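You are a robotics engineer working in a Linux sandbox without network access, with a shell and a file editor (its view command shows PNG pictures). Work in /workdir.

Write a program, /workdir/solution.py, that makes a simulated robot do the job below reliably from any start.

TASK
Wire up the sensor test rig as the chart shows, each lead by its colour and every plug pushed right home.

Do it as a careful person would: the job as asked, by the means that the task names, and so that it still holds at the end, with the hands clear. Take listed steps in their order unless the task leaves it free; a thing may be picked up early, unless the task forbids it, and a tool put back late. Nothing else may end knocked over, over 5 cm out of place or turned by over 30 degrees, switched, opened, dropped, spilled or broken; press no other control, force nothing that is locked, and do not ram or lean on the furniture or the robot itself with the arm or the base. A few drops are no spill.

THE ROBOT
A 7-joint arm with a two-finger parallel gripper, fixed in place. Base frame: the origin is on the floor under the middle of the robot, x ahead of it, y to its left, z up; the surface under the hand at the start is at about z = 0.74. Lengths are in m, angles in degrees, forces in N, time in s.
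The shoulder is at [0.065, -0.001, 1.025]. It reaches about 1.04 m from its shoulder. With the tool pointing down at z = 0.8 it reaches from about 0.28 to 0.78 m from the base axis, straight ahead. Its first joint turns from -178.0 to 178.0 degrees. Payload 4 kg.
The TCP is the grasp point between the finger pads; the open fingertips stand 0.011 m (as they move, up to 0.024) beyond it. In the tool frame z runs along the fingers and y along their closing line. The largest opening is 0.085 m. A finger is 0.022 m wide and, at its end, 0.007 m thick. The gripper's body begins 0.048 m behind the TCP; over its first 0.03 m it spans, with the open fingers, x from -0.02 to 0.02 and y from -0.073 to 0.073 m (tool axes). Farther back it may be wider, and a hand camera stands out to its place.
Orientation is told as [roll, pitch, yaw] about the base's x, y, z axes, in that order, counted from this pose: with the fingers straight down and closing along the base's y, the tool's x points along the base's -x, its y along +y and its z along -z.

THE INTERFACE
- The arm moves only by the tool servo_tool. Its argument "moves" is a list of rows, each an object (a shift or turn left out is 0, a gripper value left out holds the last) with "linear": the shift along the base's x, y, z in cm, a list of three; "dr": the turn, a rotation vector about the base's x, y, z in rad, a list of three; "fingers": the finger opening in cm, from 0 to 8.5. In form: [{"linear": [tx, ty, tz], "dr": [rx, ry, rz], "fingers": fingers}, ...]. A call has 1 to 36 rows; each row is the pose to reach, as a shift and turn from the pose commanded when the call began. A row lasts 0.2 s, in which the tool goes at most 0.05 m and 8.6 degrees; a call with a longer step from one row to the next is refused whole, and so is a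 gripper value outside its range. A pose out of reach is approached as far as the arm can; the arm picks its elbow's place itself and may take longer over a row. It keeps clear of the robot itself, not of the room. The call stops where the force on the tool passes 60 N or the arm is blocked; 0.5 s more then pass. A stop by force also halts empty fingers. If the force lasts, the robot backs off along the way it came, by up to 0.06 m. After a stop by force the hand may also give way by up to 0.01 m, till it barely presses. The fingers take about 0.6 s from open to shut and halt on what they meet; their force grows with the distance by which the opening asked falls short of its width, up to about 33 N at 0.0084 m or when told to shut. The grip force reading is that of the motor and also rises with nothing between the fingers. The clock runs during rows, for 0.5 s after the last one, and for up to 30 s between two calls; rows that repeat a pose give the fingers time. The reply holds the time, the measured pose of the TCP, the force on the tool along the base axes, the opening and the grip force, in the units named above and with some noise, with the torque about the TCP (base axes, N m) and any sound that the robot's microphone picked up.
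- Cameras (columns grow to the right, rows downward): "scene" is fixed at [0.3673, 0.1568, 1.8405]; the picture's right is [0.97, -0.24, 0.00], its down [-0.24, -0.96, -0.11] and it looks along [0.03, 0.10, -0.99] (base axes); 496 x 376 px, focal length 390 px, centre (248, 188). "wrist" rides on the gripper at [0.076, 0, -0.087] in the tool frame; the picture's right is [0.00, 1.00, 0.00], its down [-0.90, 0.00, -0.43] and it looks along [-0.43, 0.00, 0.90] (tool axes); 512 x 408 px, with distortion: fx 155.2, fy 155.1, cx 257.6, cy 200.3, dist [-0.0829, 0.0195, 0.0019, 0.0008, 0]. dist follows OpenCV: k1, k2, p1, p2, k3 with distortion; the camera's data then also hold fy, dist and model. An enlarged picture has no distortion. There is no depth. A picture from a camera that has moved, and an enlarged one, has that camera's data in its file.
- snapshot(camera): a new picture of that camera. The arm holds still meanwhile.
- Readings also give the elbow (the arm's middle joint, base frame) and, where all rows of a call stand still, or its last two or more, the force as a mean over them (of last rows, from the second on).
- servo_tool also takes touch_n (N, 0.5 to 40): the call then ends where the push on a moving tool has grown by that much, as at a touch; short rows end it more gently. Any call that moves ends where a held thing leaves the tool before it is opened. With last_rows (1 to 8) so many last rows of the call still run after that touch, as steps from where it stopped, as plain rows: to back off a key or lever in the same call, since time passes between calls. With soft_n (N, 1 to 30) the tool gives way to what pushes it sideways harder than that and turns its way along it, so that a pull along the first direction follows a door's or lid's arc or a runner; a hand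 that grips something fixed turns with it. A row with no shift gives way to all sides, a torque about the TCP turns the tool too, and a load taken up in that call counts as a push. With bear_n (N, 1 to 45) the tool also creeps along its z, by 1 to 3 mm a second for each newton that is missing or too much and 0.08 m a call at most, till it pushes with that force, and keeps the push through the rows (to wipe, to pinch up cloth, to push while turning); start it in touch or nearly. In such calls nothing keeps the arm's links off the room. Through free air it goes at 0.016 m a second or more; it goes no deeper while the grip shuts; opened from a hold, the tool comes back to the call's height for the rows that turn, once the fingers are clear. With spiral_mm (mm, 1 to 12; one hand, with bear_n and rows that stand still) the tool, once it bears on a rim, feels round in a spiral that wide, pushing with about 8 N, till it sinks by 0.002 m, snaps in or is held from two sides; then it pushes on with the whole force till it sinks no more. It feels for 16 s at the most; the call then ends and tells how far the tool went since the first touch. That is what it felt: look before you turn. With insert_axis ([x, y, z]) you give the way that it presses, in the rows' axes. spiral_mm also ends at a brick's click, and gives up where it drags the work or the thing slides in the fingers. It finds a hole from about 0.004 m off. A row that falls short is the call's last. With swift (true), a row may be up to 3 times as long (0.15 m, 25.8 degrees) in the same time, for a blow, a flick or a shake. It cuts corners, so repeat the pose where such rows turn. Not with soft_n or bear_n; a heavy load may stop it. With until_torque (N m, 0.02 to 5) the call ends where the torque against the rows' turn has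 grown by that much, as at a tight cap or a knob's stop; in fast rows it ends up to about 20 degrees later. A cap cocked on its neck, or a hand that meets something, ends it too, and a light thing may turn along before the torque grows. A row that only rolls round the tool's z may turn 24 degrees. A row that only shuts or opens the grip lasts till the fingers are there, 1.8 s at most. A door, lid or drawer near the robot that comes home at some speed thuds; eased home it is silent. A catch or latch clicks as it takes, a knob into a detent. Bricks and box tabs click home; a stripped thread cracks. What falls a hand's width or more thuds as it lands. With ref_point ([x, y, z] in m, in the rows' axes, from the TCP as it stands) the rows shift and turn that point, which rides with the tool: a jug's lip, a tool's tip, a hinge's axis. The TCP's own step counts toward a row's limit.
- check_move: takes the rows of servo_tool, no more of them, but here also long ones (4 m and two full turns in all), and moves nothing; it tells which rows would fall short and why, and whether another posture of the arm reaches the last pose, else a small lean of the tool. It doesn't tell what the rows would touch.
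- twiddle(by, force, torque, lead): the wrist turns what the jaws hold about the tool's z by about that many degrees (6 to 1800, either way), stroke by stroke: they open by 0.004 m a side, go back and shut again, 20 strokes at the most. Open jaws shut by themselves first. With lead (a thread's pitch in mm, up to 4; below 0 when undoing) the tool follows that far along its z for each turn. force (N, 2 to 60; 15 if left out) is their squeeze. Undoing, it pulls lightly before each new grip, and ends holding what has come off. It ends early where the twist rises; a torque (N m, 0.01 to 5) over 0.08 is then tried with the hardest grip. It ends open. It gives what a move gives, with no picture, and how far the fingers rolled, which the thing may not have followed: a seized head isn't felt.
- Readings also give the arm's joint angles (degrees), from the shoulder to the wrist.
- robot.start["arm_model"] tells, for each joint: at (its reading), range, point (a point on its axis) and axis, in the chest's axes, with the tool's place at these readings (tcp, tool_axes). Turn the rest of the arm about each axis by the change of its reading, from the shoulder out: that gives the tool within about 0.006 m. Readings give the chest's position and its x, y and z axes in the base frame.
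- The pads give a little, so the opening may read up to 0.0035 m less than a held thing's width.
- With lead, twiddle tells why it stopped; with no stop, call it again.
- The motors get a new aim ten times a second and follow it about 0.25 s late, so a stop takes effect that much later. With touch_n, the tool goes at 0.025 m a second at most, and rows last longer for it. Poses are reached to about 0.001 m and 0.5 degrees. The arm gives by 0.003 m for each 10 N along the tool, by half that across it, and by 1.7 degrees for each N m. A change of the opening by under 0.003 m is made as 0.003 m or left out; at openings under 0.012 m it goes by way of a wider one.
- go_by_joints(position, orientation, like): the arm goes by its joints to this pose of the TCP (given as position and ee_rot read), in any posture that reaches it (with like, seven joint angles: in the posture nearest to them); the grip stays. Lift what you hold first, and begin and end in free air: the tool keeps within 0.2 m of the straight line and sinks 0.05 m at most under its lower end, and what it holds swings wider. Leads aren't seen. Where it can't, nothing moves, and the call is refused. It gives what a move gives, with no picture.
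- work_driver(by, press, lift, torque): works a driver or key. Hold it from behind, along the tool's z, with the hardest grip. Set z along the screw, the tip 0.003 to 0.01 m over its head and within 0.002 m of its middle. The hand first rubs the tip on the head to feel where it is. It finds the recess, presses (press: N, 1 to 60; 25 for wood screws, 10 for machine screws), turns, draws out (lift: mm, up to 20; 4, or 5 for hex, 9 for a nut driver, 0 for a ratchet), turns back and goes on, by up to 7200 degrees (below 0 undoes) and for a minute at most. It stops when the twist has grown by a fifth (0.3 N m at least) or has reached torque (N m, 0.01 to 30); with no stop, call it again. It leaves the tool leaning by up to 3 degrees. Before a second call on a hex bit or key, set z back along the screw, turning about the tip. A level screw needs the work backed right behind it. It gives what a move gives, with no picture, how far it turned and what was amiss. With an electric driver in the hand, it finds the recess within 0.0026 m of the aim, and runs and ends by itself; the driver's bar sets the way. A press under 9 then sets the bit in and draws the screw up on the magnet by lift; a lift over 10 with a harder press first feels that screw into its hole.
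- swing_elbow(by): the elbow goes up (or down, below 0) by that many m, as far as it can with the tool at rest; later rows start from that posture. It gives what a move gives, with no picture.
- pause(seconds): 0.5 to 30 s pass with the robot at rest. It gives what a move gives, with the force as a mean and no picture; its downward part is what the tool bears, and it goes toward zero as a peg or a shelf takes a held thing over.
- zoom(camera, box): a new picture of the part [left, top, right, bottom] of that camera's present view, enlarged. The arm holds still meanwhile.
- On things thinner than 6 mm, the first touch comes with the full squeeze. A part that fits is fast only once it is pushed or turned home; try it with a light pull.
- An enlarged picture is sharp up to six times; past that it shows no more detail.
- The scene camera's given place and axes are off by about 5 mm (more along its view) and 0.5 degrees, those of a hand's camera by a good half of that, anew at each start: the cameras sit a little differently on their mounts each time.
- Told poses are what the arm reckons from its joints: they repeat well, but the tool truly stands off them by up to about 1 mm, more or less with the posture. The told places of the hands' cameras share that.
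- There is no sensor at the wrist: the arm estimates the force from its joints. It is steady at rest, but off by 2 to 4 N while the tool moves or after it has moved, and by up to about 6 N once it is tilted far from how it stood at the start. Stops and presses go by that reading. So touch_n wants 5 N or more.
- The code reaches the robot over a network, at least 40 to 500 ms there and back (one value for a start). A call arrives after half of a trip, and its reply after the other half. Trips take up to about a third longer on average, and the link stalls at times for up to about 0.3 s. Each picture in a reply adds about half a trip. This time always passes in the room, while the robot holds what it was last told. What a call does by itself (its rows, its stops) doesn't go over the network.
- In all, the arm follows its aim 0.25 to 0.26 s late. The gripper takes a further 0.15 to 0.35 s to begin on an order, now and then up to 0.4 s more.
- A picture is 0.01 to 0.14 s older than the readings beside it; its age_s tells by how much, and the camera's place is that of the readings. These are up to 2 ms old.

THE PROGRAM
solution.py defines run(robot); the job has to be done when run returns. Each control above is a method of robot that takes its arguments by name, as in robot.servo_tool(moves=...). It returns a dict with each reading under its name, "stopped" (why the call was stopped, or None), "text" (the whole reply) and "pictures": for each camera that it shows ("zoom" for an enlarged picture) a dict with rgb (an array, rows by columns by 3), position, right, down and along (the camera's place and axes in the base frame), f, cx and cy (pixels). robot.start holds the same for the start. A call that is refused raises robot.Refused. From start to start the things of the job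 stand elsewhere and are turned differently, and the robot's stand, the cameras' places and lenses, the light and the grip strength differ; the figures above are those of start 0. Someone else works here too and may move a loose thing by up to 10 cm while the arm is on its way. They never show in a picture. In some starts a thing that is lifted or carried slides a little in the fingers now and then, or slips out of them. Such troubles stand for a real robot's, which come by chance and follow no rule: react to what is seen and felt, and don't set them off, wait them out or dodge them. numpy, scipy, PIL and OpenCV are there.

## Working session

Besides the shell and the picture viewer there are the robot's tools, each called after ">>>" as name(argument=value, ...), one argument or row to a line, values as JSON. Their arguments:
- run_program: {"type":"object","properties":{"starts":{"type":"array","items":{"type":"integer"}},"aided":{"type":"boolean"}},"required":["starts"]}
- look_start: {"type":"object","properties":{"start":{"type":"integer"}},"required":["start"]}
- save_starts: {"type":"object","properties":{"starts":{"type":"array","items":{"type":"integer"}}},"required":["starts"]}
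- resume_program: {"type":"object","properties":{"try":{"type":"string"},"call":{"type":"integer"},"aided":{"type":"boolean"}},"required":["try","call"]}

Start 0 reads:
time_s: 0.0
position: [0.0939, 0.364, 1.0765]
ee_rot: [0.0, 0.0, 0.0]
contact_force: [0.0, 0.0, 0.0]
wrist_torque: [0.0, 0.0, 0.0]
grip_width: 0.0851
grip_force: 0.0
joint angles: [84.2, 7.7, -0.3, 92.5, 0.0, 79.8, 95.5]
elbow: [0.0712, 0.0551, 1.4421]
chest position: [0.0001, -0.0001, 1.0247]
chest axes: [[1.0, 0.0, 0.0], [0.0, 1.0, 0.0], [0.0, 0.0, 1.0]]
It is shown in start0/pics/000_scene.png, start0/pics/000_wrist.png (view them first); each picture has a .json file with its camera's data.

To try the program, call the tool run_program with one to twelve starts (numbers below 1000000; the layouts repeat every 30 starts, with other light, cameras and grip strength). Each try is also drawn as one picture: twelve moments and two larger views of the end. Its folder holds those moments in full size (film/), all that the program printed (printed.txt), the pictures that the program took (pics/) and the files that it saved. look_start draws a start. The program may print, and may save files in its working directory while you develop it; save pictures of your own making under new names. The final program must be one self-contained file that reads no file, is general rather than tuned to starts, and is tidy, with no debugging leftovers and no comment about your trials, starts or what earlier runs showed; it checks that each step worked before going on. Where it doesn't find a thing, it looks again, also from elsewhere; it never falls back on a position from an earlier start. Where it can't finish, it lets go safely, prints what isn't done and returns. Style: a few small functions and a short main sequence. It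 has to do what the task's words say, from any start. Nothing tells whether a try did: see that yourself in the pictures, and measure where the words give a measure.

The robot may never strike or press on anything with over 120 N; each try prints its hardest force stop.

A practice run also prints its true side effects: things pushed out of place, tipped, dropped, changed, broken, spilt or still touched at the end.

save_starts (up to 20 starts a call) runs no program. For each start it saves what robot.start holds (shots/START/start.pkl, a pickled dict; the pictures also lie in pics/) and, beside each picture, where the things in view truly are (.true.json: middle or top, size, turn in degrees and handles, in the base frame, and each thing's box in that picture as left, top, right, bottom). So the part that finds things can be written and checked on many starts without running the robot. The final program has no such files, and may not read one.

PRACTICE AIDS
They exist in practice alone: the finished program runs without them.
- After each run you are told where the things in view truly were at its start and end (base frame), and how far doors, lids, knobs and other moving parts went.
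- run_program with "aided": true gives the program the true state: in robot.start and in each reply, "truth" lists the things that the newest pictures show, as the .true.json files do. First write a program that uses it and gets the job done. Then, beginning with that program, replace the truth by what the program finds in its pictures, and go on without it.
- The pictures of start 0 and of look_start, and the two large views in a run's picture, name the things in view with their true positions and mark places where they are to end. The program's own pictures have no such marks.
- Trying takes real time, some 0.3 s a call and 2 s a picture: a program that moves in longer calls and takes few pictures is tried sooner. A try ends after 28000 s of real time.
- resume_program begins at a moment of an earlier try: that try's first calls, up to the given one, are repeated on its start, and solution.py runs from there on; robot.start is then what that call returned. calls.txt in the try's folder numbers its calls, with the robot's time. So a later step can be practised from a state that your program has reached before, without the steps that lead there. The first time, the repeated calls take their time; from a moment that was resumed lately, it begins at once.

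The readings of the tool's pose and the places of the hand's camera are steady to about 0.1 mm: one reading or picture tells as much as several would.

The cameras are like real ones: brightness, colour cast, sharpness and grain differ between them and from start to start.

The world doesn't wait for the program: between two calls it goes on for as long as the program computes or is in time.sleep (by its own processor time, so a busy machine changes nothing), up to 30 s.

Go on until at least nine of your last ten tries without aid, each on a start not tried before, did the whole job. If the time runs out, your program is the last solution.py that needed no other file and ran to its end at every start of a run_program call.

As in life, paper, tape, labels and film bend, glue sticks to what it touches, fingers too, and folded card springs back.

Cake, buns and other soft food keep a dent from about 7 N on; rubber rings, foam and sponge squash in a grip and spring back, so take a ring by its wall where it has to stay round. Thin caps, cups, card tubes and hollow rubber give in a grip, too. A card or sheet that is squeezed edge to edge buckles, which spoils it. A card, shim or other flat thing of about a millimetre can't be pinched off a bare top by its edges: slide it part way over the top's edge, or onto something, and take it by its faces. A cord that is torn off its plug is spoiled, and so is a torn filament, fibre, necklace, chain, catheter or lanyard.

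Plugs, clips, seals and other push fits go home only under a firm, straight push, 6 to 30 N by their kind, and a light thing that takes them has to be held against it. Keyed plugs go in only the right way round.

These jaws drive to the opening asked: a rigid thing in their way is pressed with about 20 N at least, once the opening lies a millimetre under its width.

```bash
cd /workdir; ls -laR . | head -50; cat start0/pics/*.json; nproc; free -g; python3 -V; pip list 2>/dev/null
```

```text
.:
total 16
drwxr-xr-x  4 agent agent 4096 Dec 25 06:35 .
drwxr-xr-x 22 root  root  4096 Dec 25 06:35 ..
drwxr-xr-x  2 agent agent 4096 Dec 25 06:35 pics
drwxr-xr-x  3 agent agent 4096 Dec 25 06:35 start0

./pics:
total 8
drwxr-xr-x 2 agent agent 4096 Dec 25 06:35 .
drwxr-xr-x 4 agent agent 4096 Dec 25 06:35 ..

./start0:
total 12
drwxr-xr-x 3 agent agent 4096 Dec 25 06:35 .
drwxr-xr-x 4 agent agent 4096 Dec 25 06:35 ..
drwxr-xr-x 2 agent agent 4096 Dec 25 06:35 pics

./start0/pics:
total 556
drwxr-xr-x 2 agent agent   4096 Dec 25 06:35 .
drwxr-xr-x 3 agent agent   4096 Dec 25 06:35 ..
-rw-r--r-- 1 agent agent    197 Jan  1  1970 000_scene.json
-rw-r--r-- 1 agent agent 277664 Jan  1  1970 000_scene.png
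-rw-r--r-- 1 agent agent    270 Jan  1  1970 000_wrist.json
-rw-r--r-- 1 agent agent 271053 Jan  1  1970 000_wrist.png
{"position": [0.3673, 0.1568, 1.8405], "right": [0.9702, -0.2424, 0.0], "down": [-0.2411, -0.9646, -0.107], "along": [0.0259, 0.1038, -0.9943], "f": 390.5, "cx": 248.0, "cy": 188.0, "age_s": 0.091}{"position": [0.0177, 0.364, 1.1629], "right": [0.0001, 1.0, 0.0016], "down": [0.902, -0.0008, 0.4316], "along": [0.4316, 0.0015, -0.902], "f": 155.2, "cx": 257.6, "cy": 200.3, "fy": 155.1, "dist": [-0.0829, 0.0195, 0.0019, 0.0008, 0], "model": "radial", "age_s": 0.092}2
               total        used        free      shared  buff/cache   available
Mem:               3           0           3           0           0           3
Swap:              0           0           0
Python 3.13.15
```

View /workdir/start0/pics/000_scene.png

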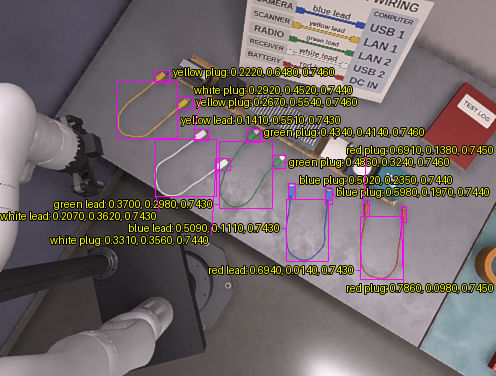

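View /workdir/start0/pics/000_wrist.png

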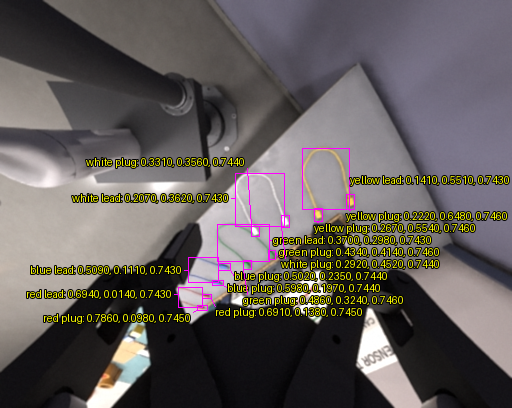

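>>> save_starts(
  starts=[0,1,2,3,4,5,6,7,8,9,10,11,12,13,14,15,16,17,18,19],
)

```text
shots/0: start.pkl, pics/000_scene.true.json, pics/000_wrist.true.json
shots/1: start.pkl, pics/000_scene.true.json, pics/000_wrist.true.json
shots/2: start.pkl, pics/000_scene.true.json, pics/000_wrist.true.json
shots/3: start.pkl, pics/000_scene.true.json, pics/000_wrist.true.json
shots/4: start.pkl, pics/000_scene.true.json, pics/000_wrist.true.json
shots/5: start.pkl, pics/000_scene.true.json, pics/000_wrist.true.json
shots/6: start.pkl, pics/000_scene.true.json, pics/000_wrist.true.json
shots/7: start.pkl, pics/000_scene.true.json, pics/000_wrist.true.json
shots/8: start.pkl, pics/000_scene.true.json, pics/000_wrist.true.json
shots/9: start.pkl, pics/000_scene.true.json, pics/000_wrist.true.json
shots/10: start.pkl, pics/000_scene.true.json, pics/000_wrist.true.json
shots/11: start.pkl, pics/000_scene.true.json, pics/000_wrist.true.json
shots/12: start.pkl, pics/000_scene.true.json, pics/000_wrist.true.json
shots/13: start.pkl, pics/000_scene.true.json, pics/000_wrist.true.json
shots/14: start.pkl, pics/000_scene.true.json, pics/000_wrist.true.json
shots/15: start.pkl, pics/000_scene.true.json, pics/000_wrist.true.json
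shots/16: start.pkl, pics/000_scene.true.json, pics/000_wrist.true.json
shots/17: start.pkl, pics/000_scene.true.json, pics/000_wrist.true.json
shots/18: start.pkl, pics/000_scene.true.json, pics/000_wrist.true.json
shots/19: start.pkl, pics/000_scene.true.json, pics/000_wrist.true.json
```

>>> look_start(
  start=1,
)

```text
time_s: 0.0
position: [0.3788, 0.2614, 1.1298]
ee_rot: [0.0, 0.0, 0.0]
contact_force: [0.0, 0.0, 0.0]
wrist_torque: [0.0, 0.0, 0.0]
grip_width: 0.0851
grip_force: 0.2
joint angles: [37.3, 13.5, -2.6, 75.6, 0.6, 90.9, 140.2]
elbow: [0.1412, 0.055, 1.434]
chest position: [-0.0001, -0.0001, 1.0249]
chest axes: [[1.0, 0.0, 0.0], [0.0, 1.0, 0.0], [0.0, 0.0, 1.0]]
pictures: runs/002_start1/pics/000_scene.png, runs/002_start1/pics/000_wrist.png
```

```bash
cd /workdir; ls shots/0 shots/0/pics; cat shots/0/pics/000_scene.true.json; echo; python3 -c "
import pickle
s=pickle.load(open('shots/0/start.pkl','rb'))
for k,v in s.items():
    if k=='pictures':
        for c,p in v.items(): print(c,{a:(b if a!='rgb' else b.shape) for a,b in p.items()})
    else: print(k,v)
"
python3 -c "
from PIL import Image
import numpy as np
for g in range(2):
    ims=[Image.open(f'shots/{i}/pics/000_scene.png') for i in range(g*9,g*9+9)]
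    W=max(i.width for i in ims);H=max(i.height for i in ims)
    print([i.size for i in ims])
    M=Image.new('RGB',(W*3,H*3))
    for k,i in enumerate(ims): M.paste(i,(k%3*W,k//3*H))
    M.save(f'/tmp/m{g}.png')
"; python3 -c "import cv2,scipy,numpy,PIL;print(cv2.__version__,scipy.__version__,numpy.__version__,PIL.__version__)"; fc-list | head; find / -name '*.ttf' 2>/dev/null | head
```

```text
shots/0:
pics
start.pkl

shots/0/pics:
000_scene.json
000_scene.png
000_scene.true.json
000_wrist.json
000_wrist.png
000_wrist.true.json
{"time_s": 0.0, "things": [{"name": "blue lead", "centre": [0.509, 0.111, 0.743], "corners": [[0.454, 0.07, 0.742], [0.511, 0.043, 0.742], [0.591, 0.178, 0.744], [0.494, 0.216, 0.744]], "top_z": 0.745, "box": [286, 199, 328, 261]}, {"name": "blue plug", "centre": [0.502, 0.235, 0.744], "size": [0.016, 0.009, 0.046], "yaw": -21.0, "tilt": 90, "foot_top_z": [0.74, 0.749], "box": [288, 183, 295, 199]}, {"name": "blue plug", "centre": [0.598, 0.197, 0.744], "size": [0.016, 0.009, 0.046], "yaw": -21.0, "tilt": 90, "foot_top_z": [0.74, 0.749], "box": [325, 187, 332, 204]}, {"name": "yellow lead", "centre": [0.141, 0.551, 0.743], "corners": [[0.111, 0.494, 0.742], [0.247, 0.544, 0.746], [0.202, 0.638, 0.746], [0.073, 0.555, 0.742]], "top_z": 0.746, "box": [117, 81, 177, 138]}, {"name": "yellow plug", "centre": [0.222, 0.648, 0.746], "size": [0.014, 0.012, 0.048], "yaw": -64.0, "tilt": 90, "foot_top_z": [0.74, 0.752], "box": [155, 70, 169, 83]}, {"name": "yellow plug", "centre": [0.267, 0.554, 0.746], "size": [0.014, 0.012, 0.048], "yaw": -64.0, "tilt": 90, "foot_top_z": [0.74, 0.752], "box": [177, 97, 192, 109]}, {"name": "green lead", "centre": [0.37, 0.298, 0.743], "corners": [[0.345, 0.229, 0.742], [0.467, 0.313, 0.746], [0.415, 0.403, 0.746], [0.307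, 0.279, 0.742]], "top_z": 0.746, "box": [219, 141, 272, 208]}, {"name": "green plug", "centre": [0.434, 0.414, 0.746], "size": [0.014, 0.012, 0.048], "yaw": -60.0, "tilt": 90, "foot_top_z": [0.74, 0.752], "box": [246, 129, 260, 142]}, {"name": "green plug", "centre": [0.486, 0.324, 0.746], "size": [0.014, 0.012, 0.048], "yaw": -60.0, "tilt": 90, "foot_top_z": [0.74, 0.752], "box": [272, 155, 285, 168]}, {"name": "white lead", "centre": [0.207, 0.362, 0.743], "corners": [[0.165, 0.307, 0.742], [0.311, 0.348, 0.744], [0.273, 0.444, 0.744], [0.142, 0.378, 0.742]], "top_z": 0.745, "box": [155, 139, 216, 196]}, {"name": "white plug", "centre": [0.292, 0.452, 0.744], "size": [0.016, 0.009, 0.046], "yaw": -68.0, "tilt": 90, "foot_top_z": [0.74, 0.749], "box": [194, 129, 208, 140]}, {"name": "white plug", "centre": [0.331, 0.356, 0.744], "size": [0.016, 0.009, 0.046], "yaw": -68.0, "tilt": 90, "foot_top_z": [0.74, 0.749], "box": [215, 158, 230, 170]}, {"name": "red lead", "centre": [0.694, 0.014, 0.743], "corners": [[0.639, -0.026, 0.742], [0.695, -0.058, 0.742], [0.778, 0.078, 0.745], [0.682, 0.119, 0.745]], "top_z": 0.746, "box": [360, 216, 403, 279]}, {"name": "red plug", "centre": [0.691, 0.138, 0.745], "size": [0.011, 0.011, 0.046], "yaw": -23.0, "tilt": 90, "foot_top_z": [0.74, 0.751], "box": [363, 200, 369, 216]}, {"name": "red plug", "centre": [0.786, 0.098, 0.745], "size": [0.011, 0.011, 0.046], "yaw": -23.0, "tilt": 90, "foot_top_z": [0.74, 0.751], "box": [401, 206, 406, 222]}]}
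stopped None
text time_s: 0.0
position: [0.0939, 0.364, 1.0765]
ee_rot: [0.0, 0.0, 0.0]
contact_force: [0.0, 0.0, 0.0]
wrist_torque: [0.0, 0.0, 0.0]
grip_width: 0.0851
grip_force: 0.0
joint angles: [84.2, 7.7, -0.3, 92.5, 0.0, 79.8, 95.5]
elbow: [0.0712, 0.0551, 1.4421]
chest position: [0.0001, -0.0001, 1.0247]
chest axes: [[1.0, 0.0, 0.0], [0.0, 1.0, 0.0], [0.0, 0.0, 1.0]]
time_s 0.0
position [0.0939, 0.364, 1.0765]
ee_rot [0.0, 0.0, 0.0]
contact_force [0.0, 0.0, 0.0]
wrist_torque [0.0, 0.0, 0.0]
grip_width 0.0851
grip_force 0.0
joint angles [84.2, 7.7, -0.3, 92.5, 0.0, 79.8, 95.5]
elbow [0.0712, 0.0551, 1.4421]
chest position [0.0001, -0.0001, 1.0247]
chest axes [[1.0, 0.0, 0.0], [0.0, 1.0, 0.0], [0.0, 0.0, 1.0]]
scene {'position': array([0.3673, 0.1568, 1.8405]), 'right': array([ 0.9702, -0.2424,  0.    ]), 'down': array([-0.2411, -0.9646, -0.107 ]), 'along': array([ 0.0259,  0.1038, -0.9943]), 'f': 390.5, 'cx': 248.0, 'cy': 188.0, 'age_s': 0.091, 'rgb': (376, 496, 3)}
wrist {'position': array([0.0177, 0.364 , 1.1629]), 'right': array([1.0e-04, 1.0e+00, 1.6e-03]), 'down': array([ 9.020e-01, -8.000e-04,  4.316e-01]), 'along': array([ 0.4316,  0.0015, -0.902 ]), 'f': 155.2, 'cx': 257.6, 'cy': 200.3, 'fy': 155.1, 'dist': array([-0.0829,  0.0195,  0.0019,  0.0008,  0.    ]), 'model': 'radial', 'age_s': 0.092, 'rgb': (408, 512, 3)}
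arm_model {'at': [84.23, 7.69, -0.28, 92.49, 0.03, 79.81, 95.47], 'range': [[-175.0, 175.0], [-126.0, 126.0], [-175.0, 175.0], [2.0, 145.0], [-175.0, 175.0], [-117.0, 117.0], [-175.0, 175.0]], 'point': [[0.06, 0.0, -0.1284], [0.0653, -0.0005, 0.0], [0.0745, 0.0268, 0.2085], [0.071, 0.0555, 0.417], [0.0843, 0.2603, 0.3801], [0.0941, 0.3641, 0.3614], [0.0939, 0.3641, 0.1939]], 'axis': [[0.0, 0.0, 1.0], [-0.9949, 0.1005, 0.0], [-0.0135, -0.1332, -0.991], [-0.9954, 0.0958, 0.0006], [-0.0941, -0.9797, 0.1768], [-0.9954, 0.0957, 0.0001], [0.0001, 0.0, 1.0]], 'slides': [False, False, False, False, False, False, False], 'tcp': [0.0939, 0.3641, 0.0519], 'tool_axes': [[-1.0, 0.0004, 0.0001], [0.0004, 1.0, 0.0], [-0.0001, 0.0, -1.0]]}
[(496, 376), (496, 376), (496, 376), (496, 376), (496, 376), (496, 376), (496, 376), (496, 376), (496, 376)]
[(496, 376), (496, 376), (496, 376), (496, 376), (496, 376), (496, 376), (496, 376), (496, 376), (496, 376)]
4.12.0 1.16.1 2.3.5 12.3.0
```

View /tmp/m0.png

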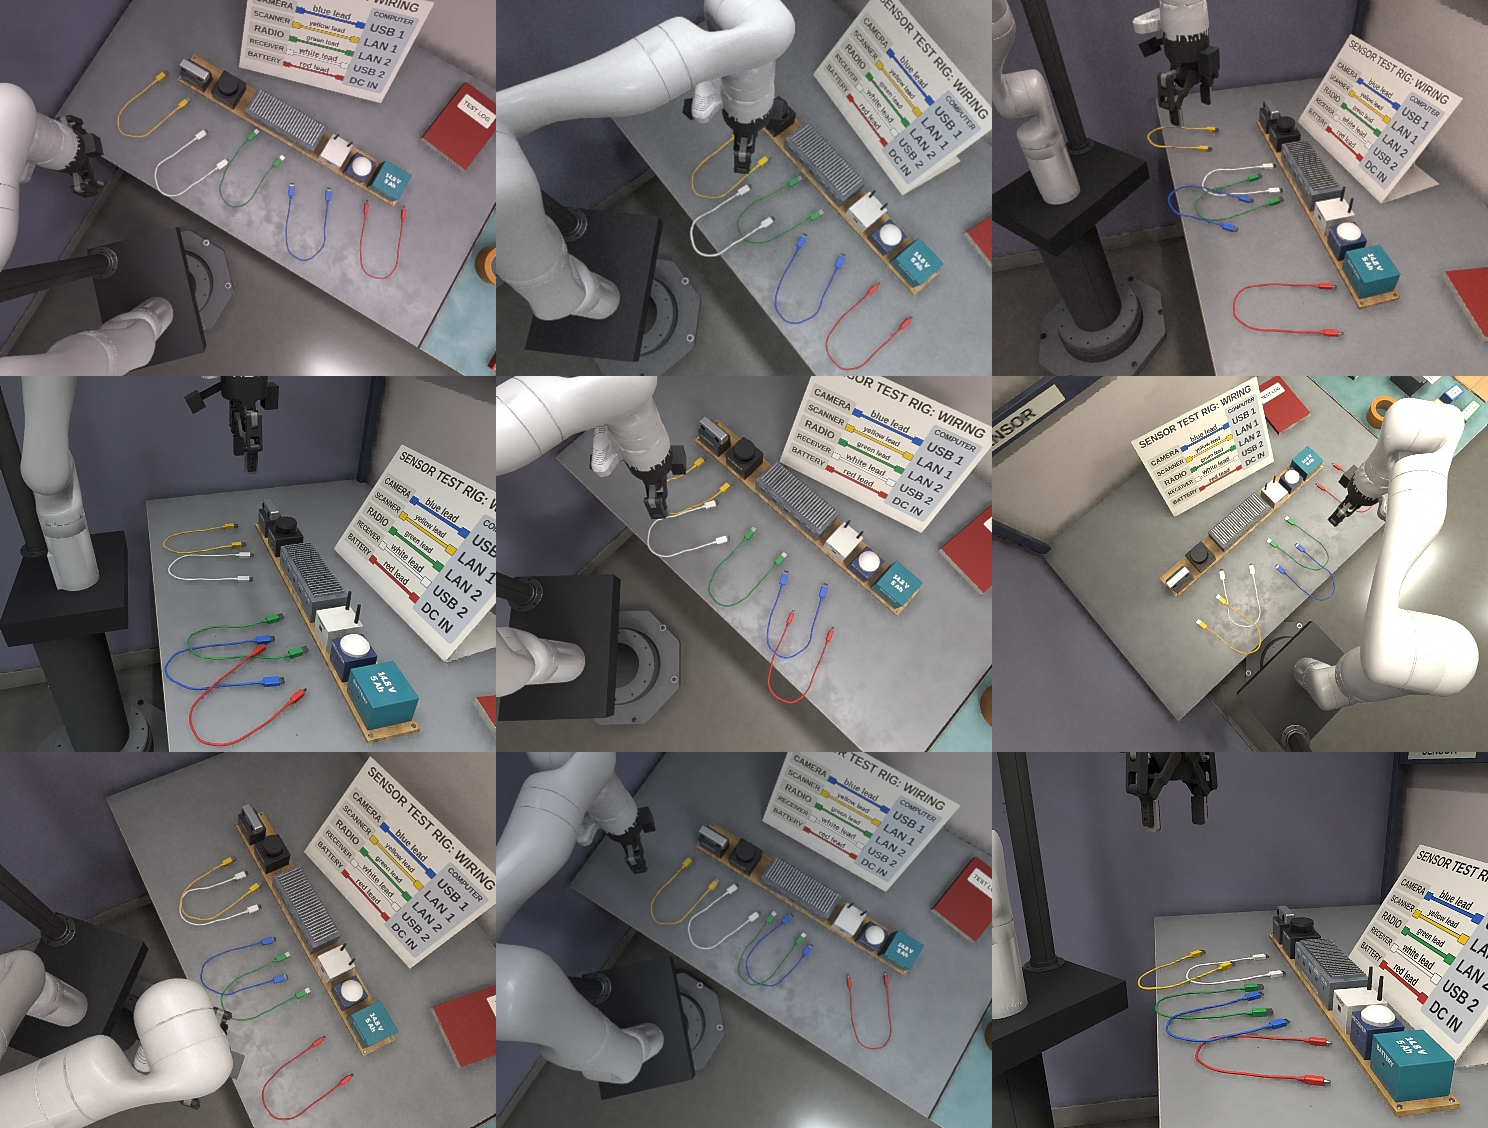

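View /tmp/m1.png

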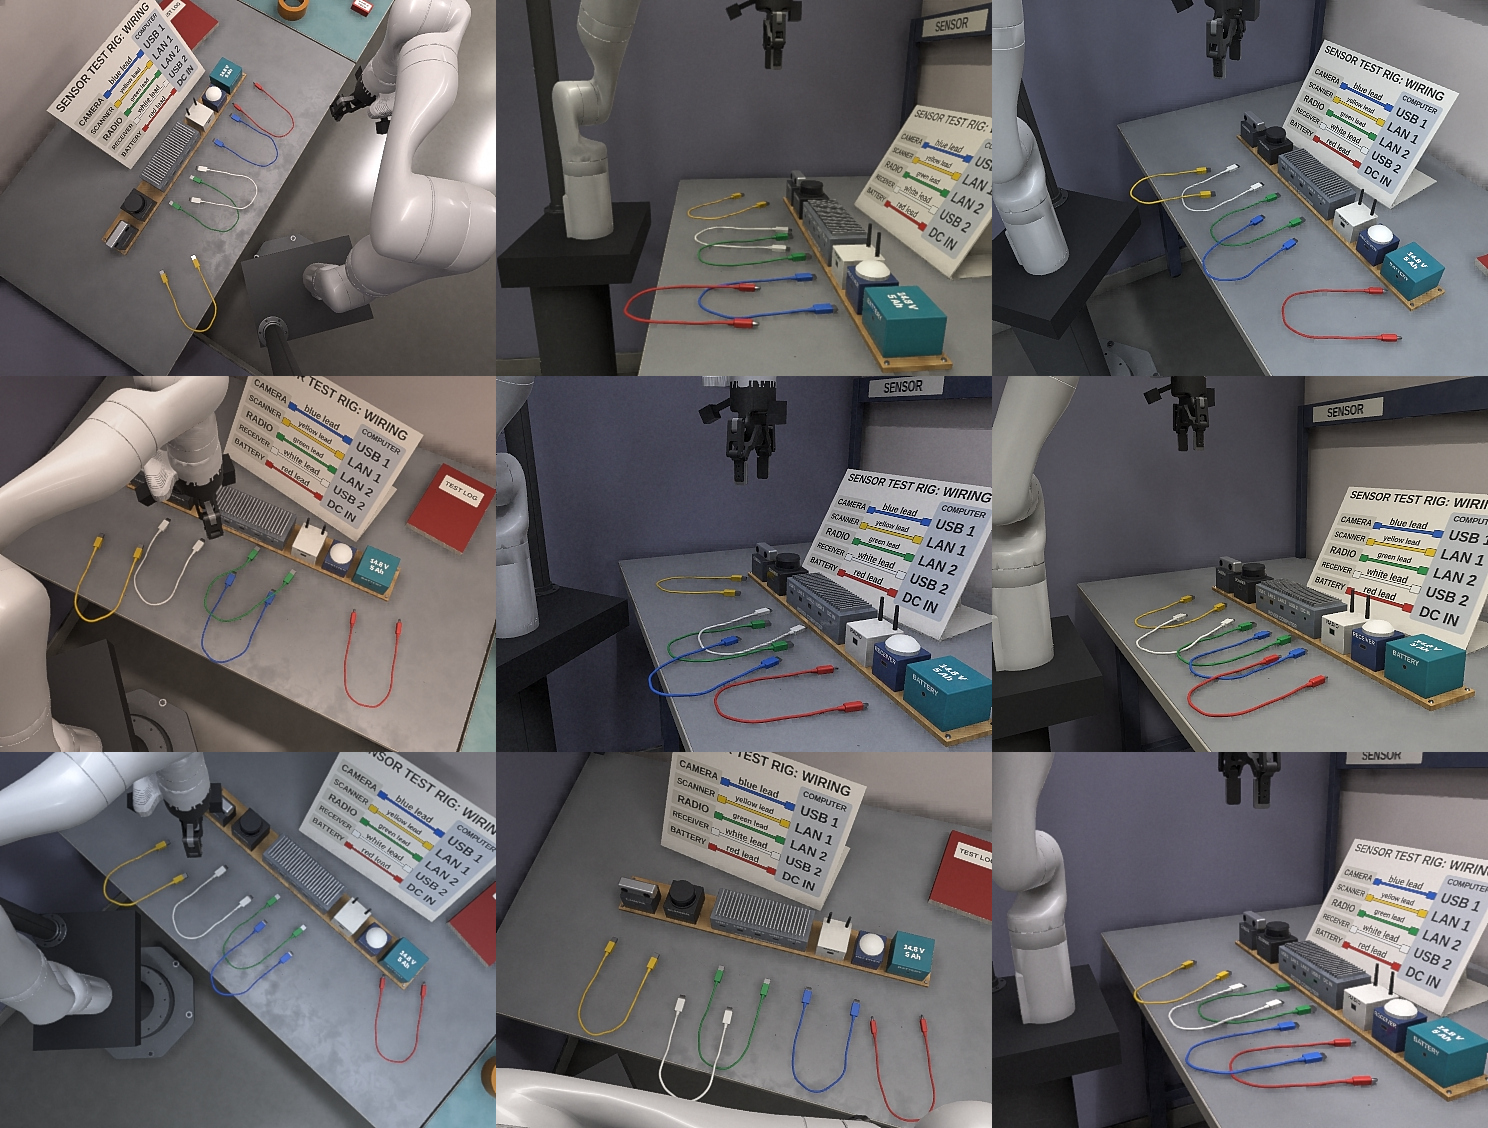

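```bash
mkdir -p /workdir/dev; cd /workdir; cat > dev/geo.py <<'E'
import pickle,numpy as np,json
def ray(p,u,v):
    d=p['along']+p['right']*(u-p['cx'])/p['f']+p['down']*(v-p['cy'])/p['f']
    return d/np.linalg.norm(d)
def hit(p,u,v,z):
    d=ray(p,u,v); return p['position']+d*(z-p['position'][2])/d[2]
E
python3 -c "
import sys; sys.path.insert(0,'dev')
from geo import *
from PIL import Image
s=pickle.load(open('shots/0/start.pkl','rb'));p=s['pictures']['scene']
Image.fromarray(p['rgb']).crop((150,30,430,230)).resize((1400,1000),Image.LANCZOS).save('/tmp/a.png')
for uv in [(177,74),(397,206),(190,53),(410,185)]: print(hit(p,*uv,0.75))
for i in range(20):
    s=pickle.load(open(f'shots/{i}/start.pkl','rb'))
    t=json.load(open(f'shots/{i}/pics/000_scene.true.json'))
    print(i,s['position'],s['ee_rot'],s['arm_model']['point'][1],s['chest position'],s['pictures']['scene']['position'],s['pictures']['scene']['f'],s['pictures']['wrist']['f'],s['pictures']['wrist']['dist'])
    print('    ',[(x['name'][:3],x['centre'],x['yaw']) for x in t['things'] if 'plug' in x['name']])
print(set(x['name'] for i in range(20) for x in json.load(open(f'shots/{i}/pics/000_scene.true.json'))['things']))
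"
```

```text
[0.27658399 0.64310134 0.75      ]
[0.78744123 0.12061816 0.75      ]
[0.32760064 0.69592269 0.75      ]
[0.8395594  0.16849028 0.75      ]
0 [0.0939, 0.364, 1.0765] [0.0, 0.0, 0.0] [0.0653, -0.0005, 0.0] [0.0001, -0.0001, 1.0247] [0.3673 0.1568 1.8405] 390.5 155.2 [-0.0829  0.0195  0.0019  0.0008  0.    ]
     [('blu', [0.502, 0.235, 0.744], -21.0), ('blu', [0.598, 0.197, 0.744], -21.0), ('yel', [0.222, 0.648, 0.746], -64.0), ('yel', [0.267, 0.554, 0.746], -64.0), ('gre', [0.434, 0.414, 0.746], -60.0), ('gre', [0.486, 0.324, 0.746], -60.0), ('whi', [0.292, 0.452, 0.744], -68.0), ('whi', [0.331, 0.356, 0.744], -68.0), ('red', [0.691, 0.138, 0.745], -23.0), ('red', [0.786, 0.098, 0.745], -23.0)]
1 [0.3788, 0.2614, 1.1298] [0.0, 0.0, 0.0] [0.0633, -0.0043, 0.0] [-0.0001, -0.0001, 1.0249] [ 0.403  -0.0651  1.8223] 443.2 155.2 [-0.0829  0.0195  0.0019  0.0008  0.    ]
     [('blu', [0.526, 0.188, 0.744], -22.0), ('blu', [0.623, 0.149, 0.744], -22.0), ('yel', [0.336, 0.464, 0.746], -42.0), ('yel', [0.413, 0.394, 0.746], -42.0), ('gre', [0.497, 0.345, 0.746], -55.0), ('gre', [0.557, 0.26, 0.746], -55.0), ('whi', [0.37, 0.308, 0.744], -50.0), ('whi', [0.436, 0.228, 0.745], -50.0), ('red', [0.704, 0.092, 0.745], -43.0), ('red', [0.78, 0.021, 0.745], -43.0)]
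2 [0.4541, 0.072, 1.0664] [0.1, 0.0, 0.0] [0.057, -0.0045, 0.0] [0.0, 0.0, 1.0248] [ 0.8627 -0.4466  1.4426] 405.7 155.2 [-0.0829  0.0195  0.0019  0.0008  0.    ]
     [('blu', [0.487, 0.215, 0.745], -80.0), ('blu', [0.503, 0.11, 0.744], -82.0), ('yel', [0.239, 0.44, 0.746], -69.0), ('yel', [0.276, 0.343, 0.746], -69.0), ('gre', [0.467, 0.299, 0.746], -35.0), ('gre', [0.558, 0.244, 0.746], -35.0), ('whi', [0.476, 0.364, 0.744], -54.0), ('whi', [0.537, 0.28, 0.744], -54.0), ('red', [0.761, 0.068, 0.745], -63.0), ('red', [0.808, -0.025, 0.745], -63.0)]
3 [0.4226, -0.1851, 1.0747] [0.0, 0.0, 0.0] [0.0602, -0.0054, 0.0] [0.0001, 0.0, 1.0249] [ 0.2553 -0.9069  1.3511] 430.9 155.2 [-0.0829  0.0195  0.0019  0.0008  0.    ]
     [('blu', [0.431, -0.301, 0.744], -95.0), ('blu', [0.418, -0.406, 0.744], -97.0), ('yel', [0.457, 0.16, 0.746], -91.0), ('yel', [0.455, 0.056, 0.746], -91.0), ('gre', [0.467, -0.248, 0.746], -81.0), ('gre', [0.483, -0.351, 0.746], -81.0), ('whi', [0.464, 0.005, 0.744], -105.0), ('whi', [0.438, -0.095, 0.744], -105.0), ('red', [0.416, -0.329, 0.748], -55.0), ('red', [0.452, -0.448, 0.745], -60.0)]
4 [0.352, 0.2953, 1.0667] [0.0, 0.1, 0.0] [0.0636, -0.004, 0.0] [-0.0002, -0.0001, 1.0247] [ 0.4897 -0.0319  1.7455] 405.4 155.2 [-0.0829  0.0195  0.0019  0.0008  0.    ]
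     [('blu', [0.597, 0.189, 0.744], -20.0), ('blu', [0.694, 0.153, 0.744], -20.0), ('yel', [0.384, 0.523, 0.746], -48.0), ('yel', [0.453, 0.446, 0.746], -48.0), ('gre', [0.514, 0.311, 0.746], -43.0), ('gre', [0.59, 0.24, 0.746], -43.0), ('whi', [0.412, 0.398, 0.744], -74.0), ('whi', [0.44, 0.298, 0.744], -74.0), ('red', [0.607, 0.09, 0.745], -25.0), ('red', [0.701, 0.045, 0.745], -26.0)]
5 [0.3392, -0.3097, 1.1028] [0.1, 0.0, 0.0] [0.0572, -0.0046, 0.0] [0.0002, 0.0001, 1.0248] [0.2989 0.0846 1.824 ] 318.7 155.2 [-0.0829  0.0195  0.0019  0.0008  0.    ]
     [('blu', [0.361, -0.171, 0.744], -86.0), ('blu', [0.368, -0.275, 0.744], -85.0), ('yel', [0.402, 0.149, 0.746], -79.0), ('yel', [0.42, 0.047, 0.746], -82.0), ('gre', [0.445, -0.215, 0.746], -80.0), ('gre', [0.463, -0.318, 0.746], -80.0), ('whi', [0.481, -0.009, 0.744], -122.0), ('whi', [0.426, -0.097, 0.744], -122.0), ('red', [0.481, -0.491, 0.745], -81.0), ('red', [0.497, -0.594, 0.745], -81.0)]
6 [0.4601, -0.0101, 1.0723] [0.0, -0.1, -0.1] [0.0644, 0.0031, 0.0] [0.0, 0.0001, 1.0248] [ 0.5219 -0.0311  1.7695] 420.3 155.2 [-0.0829  0.0195  0.0019  0.0008  0.    ]
     [('blu', [0.463, 0.321, 0.744], -55.0), ('blu', [0.523, 0.235, 0.744], -55.0), ('yel', [0.29, 0.504, 0.746], -40.0), ('yel', [0.384, 0.454, 0.746], -30.0), ('gre', [0.512, 0.291, 0.746], -44.0), ('gre', [0.587, 0.218, 0.746], -44.0), ('whi', [0.336, 0.475, 0.744], -46.0), ('whi', [0.4, 0.393, 0.744], -50.0), ('red', [0.657, 0.12, 0.745], -36.0), ('red', [0.741, 0.058, 0.745], -36.0)]
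7 [0.1984, 0.4145, 1.0456] [-0.1, 0.0, 0.0] [0.0651, -0.0018, 0.0] [0.0001, -0.0001, 1.0247] [0.3517 0.0621 1.7998] 369.4 155.2 [-0.0829  0.0195  0.0019  0.0008  0.    ]
     [('blu', [0.514, 0.246, 0.744], -64.0), ('blu', [0.55, 0.145, 0.744], -49.0), ('yel', [0.269, 0.476, 0.746], -55.0), ('yel', [0.329, 0.391, 0.746], -55.0), ('gre', [0.469, 0.259, 0.746], -50.0), ('gre', [0.537, 0.18, 0.746], -51.0), ('whi', [0.379, 0.369, 0.744], -65.0), ('whi', [0.423, 0.274, 0.744], -65.0), ('red', [0.644, 0.033, 0.745], -9.0), ('red', [0.747, 0.017, 0.745], -9.0)]
8 [0.4519, 0.0819, 1.1007] [-0.1, 0.0, -0.2] [0.0571, -0.0045, 0.0] [-0.0, -0.0, 1.0248] [ 0.8976 -0.4001  1.1683] 479.8 155.2 [-0.0829  0.0195  0.0019  0.0008  0.    ]
     [('blu', [0.428, 0.301, 0.744], -24.0), ('blu', [0.524, 0.236, 0.745], -26.0), ('yel', [0.195, 0.411, 0.746], -11.0), ('yel', [0.297, 0.392, 0.746], -10.0), ('gre', [0.407, 0.33, 0.746], -46.0), ('gre', [0.477, 0.252, 0.746], -48.0), ('whi', [0.327, 0.481, 0.744], -38.0), ('whi', [0.41, 0.418, 0.744], -38.0), ('red', [0.607, 0.222, 0.745], -67.0), ('red', [0.649, 0.127, 0.745], -66.0)]
9 [0.4388, -0.1368, 1.0486] [0.0, 0.0, 0.0] [0.0603, -0.0054, 0.0] [0.0, 0.0001, 1.0248] [0.174  0.1986 1.7856] 328.7 155.2 [-0.0829  0.0195  0.0019  0.0008  0.    ]
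     [('blu', [0.549, 0.198, 0.744], -46.0), ('blu', [0.622, 0.124, 0.744], -46.0), ('yel', [0.172, 0.45, 0.746], -78.0), ('yel', [0.193, 0.349, 0.746], -78.0), ('gre', [0.378, 0.375, 0.746], -46.0), ('gre', [0.446, 0.294, 0.746], -39.0), ('whi', [0.38, 0.309, 0.744], -23.0), ('whi', [0.476, 0.268, 0.744], -23.0), ('red', [0.658, 0.11, 0.745], -56.0), ('red', [0.716, 0.024, 0.745], -56.0)]
10 [0.4595, -0.0146, 1.1052] [0.0, 0.0, 0.0] [0.0644, 0.0031, 0.0] [-0.0002, -0.0001, 1.0248] [ 0.3215 -0.9359  1.1058] 436.2 155.2 [-0.0829  0.0195  0.0019  0.0008  0.    ]
     [('blu', [0.486, -0.258, 0.744], -87.0), ('blu', [0.492, -0.362, 0.744], -87.0), ('yel', [0.403, 0.235, 0.746], -55.0), ('yel', [0.463, 0.15, 0.746], -55.0), ('gre', [0.479, -0.075, 0.746], -82.0), ('gre', [0.495, -0.178, 0.746], -82.0), ('whi', [0.486, -0.03, 0.744], -103.0), ('whi', [0.462, -0.132, 0.744], -103.0), ('red', [0.383, -0.29, 0.746], -97.0), ('red', [0.368, -0.392, 0.745], -98.0)]
11 [0.3932, 0.2384, 1.1216] [0.0, 0.0, 0.0] [0.0623, -0.0048, 0.0] [-0.0, -0.0002, 1.0246] [ 0.641  -0.4966  1.4355] 432.2 155.2 [-0.0829  0.0195  0.0019  0.0008  0.    ]
     [('blu', [0.457, 0.245, 0.744], -32.0), ('blu', [0.546, 0.191, 0.744], -32.0), ('yel', [0.265, 0.392, 0.746], -64.0), ('yel', [0.311, 0.298, 0.746], -64.0), ('gre', [0.471, 0.336, 0.746], -44.0), ('gre', [0.547, 0.264, 0.746], -44.0), ('whi', [0.338, 0.428, 0.744], -36.0), ('whi', [0.423, 0.367, 0.744], -36.0), ('red', [0.735, 0.115, 0.745], -74.0), ('red', [0.764, 0.015, 0.745], -74.0)]
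12 [0.4442, 0.2685, 1.0821] [0.0, 0.2, -0.1] [0.0623, -0.0049, 0.0] [-0.0, 0.0001, 1.025] [ 0.3846 -0.1257  1.804 ] 473.5 155.2 [-0.0829  0.0195  0.0019  0.0008  0.    ]
     [('blu', [0.473, 0.258, 0.744], -45.0), ('blu', [0.546, 0.185, 0.744], -45.0), ('yel', [0.199, 0.457, 0.746], -35.0), ('yel', [0.284, 0.397, 0.746], -35.0), ('gre', [0.546, 0.302, 0.746], -55.0), ('gre', [0.606, 0.217, 0.746], -55.0), ('whi', [0.362, 0.449, 0.744], -52.0), ('whi', [0.426, 0.367, 0.744], -52.0), ('red', [0.709, 0.077, 0.745], -32.0), ('red', [0.797, 0.021, 0.745], -32.0)]
13 [0.4854, 0.1749, 1.0368] [0.1, 0.0, -0.3] [0.0597, -0.0054, 0.0] [0.0002, -0.0003, 1.0249] [ 0.8212 -0.5794  1.1384] 478.9 155.2 [-0.0829  0.0195  0.0019  0.0008  0.    ]
     [('blu', [0.466, 0.121, 0.745], -28.0), ('blu', [0.561, 0.08, 0.744], -26.0), ('yel', [0.329, 0.437, 0.746], -73.0), ('yel', [0.359, 0.338, 0.746], -73.0), ('gre', [0.486, 0.208, 0.746], -50.0), ('gre', [0.557, 0.14, 0.746], -43.0), ('whi', [0.467, 0.27, 0.744], -31.0), ('whi', [0.561, 0.219, 0.744], -23.0), ('red', [0.65, 0.094, 0.745], -52.0), ('red', [0.714, 0.012, 0.745], -52.0)]
14 [0.4364, 0.1444, 1.104] [0.0, 0.0, 0.1] [0.0579, -0.0049, 0.0] [0.0001, 0.0, 1.0248] [ 0.0306 -0.8586  1.0827] 482.1 155.2 [-0.0829  0.0195  0.0019  0.0008  0.    ]
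     [('blu', [0.47, -0.105, 0.744], -76.0), ('blu', [0.48, -0.21, 0.744], -74.0), ('yel', [0.433, 0.188, 0.746], -64.0), ('yel', [0.475, 0.092, 0.746], -58.0), ('gre', [0.465, -0.051, 0.746], -80.0), ('gre', [0.493, -0.15, 0.746], -77.0), ('whi', [0.37, 0.071, 0.745], -57.0), ('whi', [0.444, -0.009, 0.744], -57.0), ('red', [0.425, -0.213, 0.745], -81.0), ('red', [0.444, -0.316, 0.745], -80.0)]
15 [0.365, 0.2807, 1.1004] [0.1, -0.1, 0.0] [0.0631, -0.0044, 0.0] [-0.0, 0.0001, 1.0249] [ 0.4518 -0.0537  1.8412] 437.4 155.2 [-0.0829  0.0195  0.0019  0.0008  0.    ]
     [('blu', [0.484, 0.157, 0.744], -50.0), ('blu', [0.546, 0.075, 0.744], -54.0), ('yel', [0.235, 0.387, 0.746], -64.0), ('yel', [0.28, 0.293, 0.746], -64.0), ('gre', [0.52, 0.224, 0.746], -53.0), ('gre', [0.582, 0.14, 0.746], -54.0), ('whi', [0.387, 0.309, 0.744], -53.0), ('whi', [0.449, 0.226, 0.744], -53.0), ('red', [0.785, 0.001, 0.745], -13.0), ('red', [0.887, -0.022, 0.745], -13.0)]
16 [0.4182, -0.1913, 1.1064] [0.0, 0.0, 0.0] [0.0589, -0.0053, 0.0] [0.0001, -0.0001, 1.0249] [ 0.2886 -0.1087  1.7982] 516.5 155.2 [-0.0829  0.0195  0.0019  0.0008  0.    ]
     [('blu', [0.564, 0.126, 0.744], -45.0), ('blu', [0.637, 0.053, 0.744], -45.0), ('yel', [0.246, 0.44, 0.746], -51.0), ('yel', [0.311, 0.359, 0.746], -51.0), ('gre', [0.424, 0.261, 0.746], -46.0), ('gre', [0.495, 0.185, 0.746], -46.0), ('whi', [0.321, 0.243, 0.744], -43.0), ('whi', [0.395, 0.17, 0.744], -42.0), ('red', [0.649, 0.003, 0.745], -28.0), ('red', [0.741, -0.045, 0.745], -28.0)]
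17 [0.3442, -0.2565, 1.129] [0.0, 0.0, 0.0] [0.0569, -0.0044, 0.0] [0.0, -0.0002, 1.0248] [ 0.0461 -0.8977  1.1622] 491.8 155.2 [-0.0829  0.0195  0.0019  0.0008  0.    ]
     [('blu', [0.431, -0.237, 0.744], -97.0), ('blu', [0.418, -0.34, 0.744], -97.0), ('yel', [0.368, 0.105, 0.746], -62.0), ('yel', [0.416, 0.013, 0.746], -62.0), ('gre', [0.505, -0.096, 0.746], -97.0), ('gre', [0.49, -0.2, 0.746], -94.0), ('whi', [0.417, -0.054, 0.744], -79.0), ('whi', [0.451, -0.153, 0.744], -78.0), ('red', [0.486, -0.325, 0.745], -110.0), ('red', [0.45, -0.422, 0.745], -110.0)]
18 [0.5004, -0.0799, 1.0605] [0.0, 0.0, 0.0] [0.061, -0.0053, 0.0] [0.0003, 0.0001, 1.0248] [0.2754 0.112  1.7876] 368.2 155.2 [-0.0829  0.0195  0.0019  0.0008  0.    ]
     [('blu', [0.531, 0.16, 0.745], -44.0), ('blu', [0.605, 0.087, 0.744], -46.0), ('yel', [0.352, 0.403, 0.746], -26.0), ('yel', [0.445, 0.357, 0.746], -26.0), ('gre', [0.54, 0.266, 0.746], -51.0), ('gre', [0.606, 0.185, 0.746], -50.0), ('whi', [0.481, 0.299, 0.744], -38.0), ('whi', [0.566, 0.238, 0.744], -37.0), ('red', [0.688, 0.0, 0.745], -74.0), ('red', [0.717, -0.1, 0.745], -74.0)]
19 [0.4598, 0.2888, 1.0422] [0.0, 0.0, 0.0] [0.0626, -0.0047, 0.0] [0.0001, 0.0001, 1.0249] [ 0.6901 -0.6632  1.0727] 492.1 155.2 [-0.0829  0.0195  0.0019  0.0008  0.    ]
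     [('blu', [0.42, 0.117, 0.746], -24.0), ('blu', [0.517, 0.08, 0.744], -22.0), ('yel', [0.361, 0.415, 0.746], -57.0), ('yel', [0.418, 0.328, 0.746], -57.0), ('gre', [0.47, 0.236, 0.746], -45.0), ('gre', [0.543, 0.162, 0.746], -45.0), ('whi', [0.383, 0.227, 0.744], -28.0), ('whi', [0.473, 0.176, 0.744], -30.0), ('red', [0.551, 0.036, 0.745], -8.0), ('red', [0.654, 0.021, 0.745], -8.0)]
{'white lead', 'white plug', 'green plug', 'yellow lead', 'red lead', 'red plug', 'blue plug', 'blue lead', 'yellow plug', 'wiring chart', 'green lead'}
```

View /tmp/a.png

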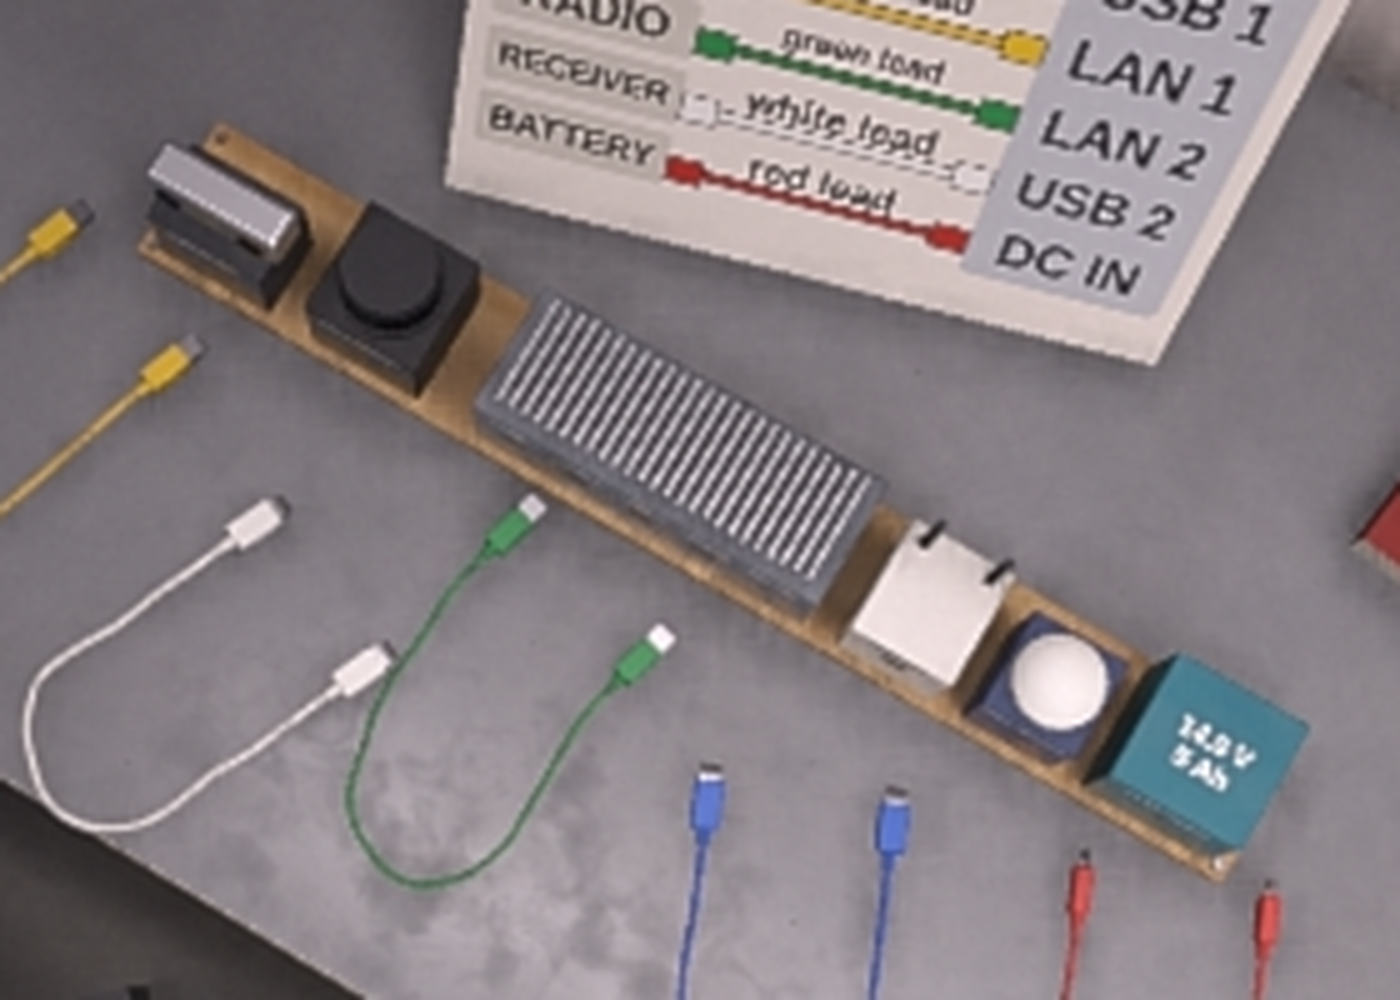

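```bash
cd /workdir; cat > dev/base.py <<'E'
import numpy as np, pickle
from scipy.spatial.transform import Rotation as Rot
R0=np.diag([-1.,1,-1])
def Rz(a): return Rot.from_euler('z',a,degrees=True).as_matrix()
def Ry(a): return Rot.from_euler('y',a,degrees=True).as_matrix()
def toolR(yaw,pitch=0): return Rz(yaw)@Ry(-pitch)@R0
class Arm:
    def __init__(s,robot):
        s.r=robot; s.last=robot.start; s.sync(); s.log=[]
    def meas(s):
        return np.array(s.last['position']),Rot.from_euler('xyz',s.last['ee_rot'],degrees=True).as_matrix()@R0
    def sync(s): s.p,s.R=s.meas()
    def go(s,p,R=None,fingers=None,step=0.04,**kw):
        p=np.array(p,float); R=s.R if R is None else R
        rv=Rot.from_matrix(R@s.R.T).as_rotvec(); d=p-s.p
        n=int(max(1,np.ceil(np.linalg.norm(d)/step),np.ceil(np.linalg.norm(rv)/0.14)))
        rows=[dict(linear=list(d*100*(k+1)/n),dr=list(rv*(k+1)/n)) for k in range(n)]
        if fingers is not None:
            for r in rows: r['fingers']=fingers
        s.last=s.r.servo_tool(moves=rows,**kw)
        s.p,s.R=p,R
        if s.last['stopped']: print('STOP',s.last['stopped']); s.sync()
        return s.last
    def keep(s,name,rep):
        s.log.append((name,rep)); return rep
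    def dump(s):
        pickle.dump(s.log,open('log.pkl','wb'))
E
cat dev/base.py > solution.py; cat >> solution.py <<'E'
def run(robot):
    a=Arm(robot)
    o=np.array([0.2766,0.643,0]);u=np.array([0.511,-0.5225,0]);u/=np.linalg.norm(u);n=np.array([-u[1],u[0],0]);yaw=np.degrees(np.arctan2(n[1],n[0]))
    r=a.go(o+0.365*u-0.1*n+[0,0,1.0],toolR(yaw,0)); print(r['text'],r.keys(),r['pictures'].keys())
    a.keep('top',robot.snapshot(camera='wrist'))
    for s in [0.05,0.15,0.28,0.40,0.51,0.59,0.68]:
        r=a.go(o+s*u-0.04*n+[0,0,0.80],toolR(yaw,25)); print(r['text'])
        a.keep(f's{s}',robot.snapshot(camera='wrist'))
        r=a.keep(f'z{s}',robot.zoom(camera='wrist',box=[257-85,170,257+85,306]))
        print(r['text'],{k:v for k,v in r['pictures']['zoom'].items() if k!='rgb'},r['pictures']['zoom']['rgb'].shape)
    a.dump()
E
```

```text
(no output)
```

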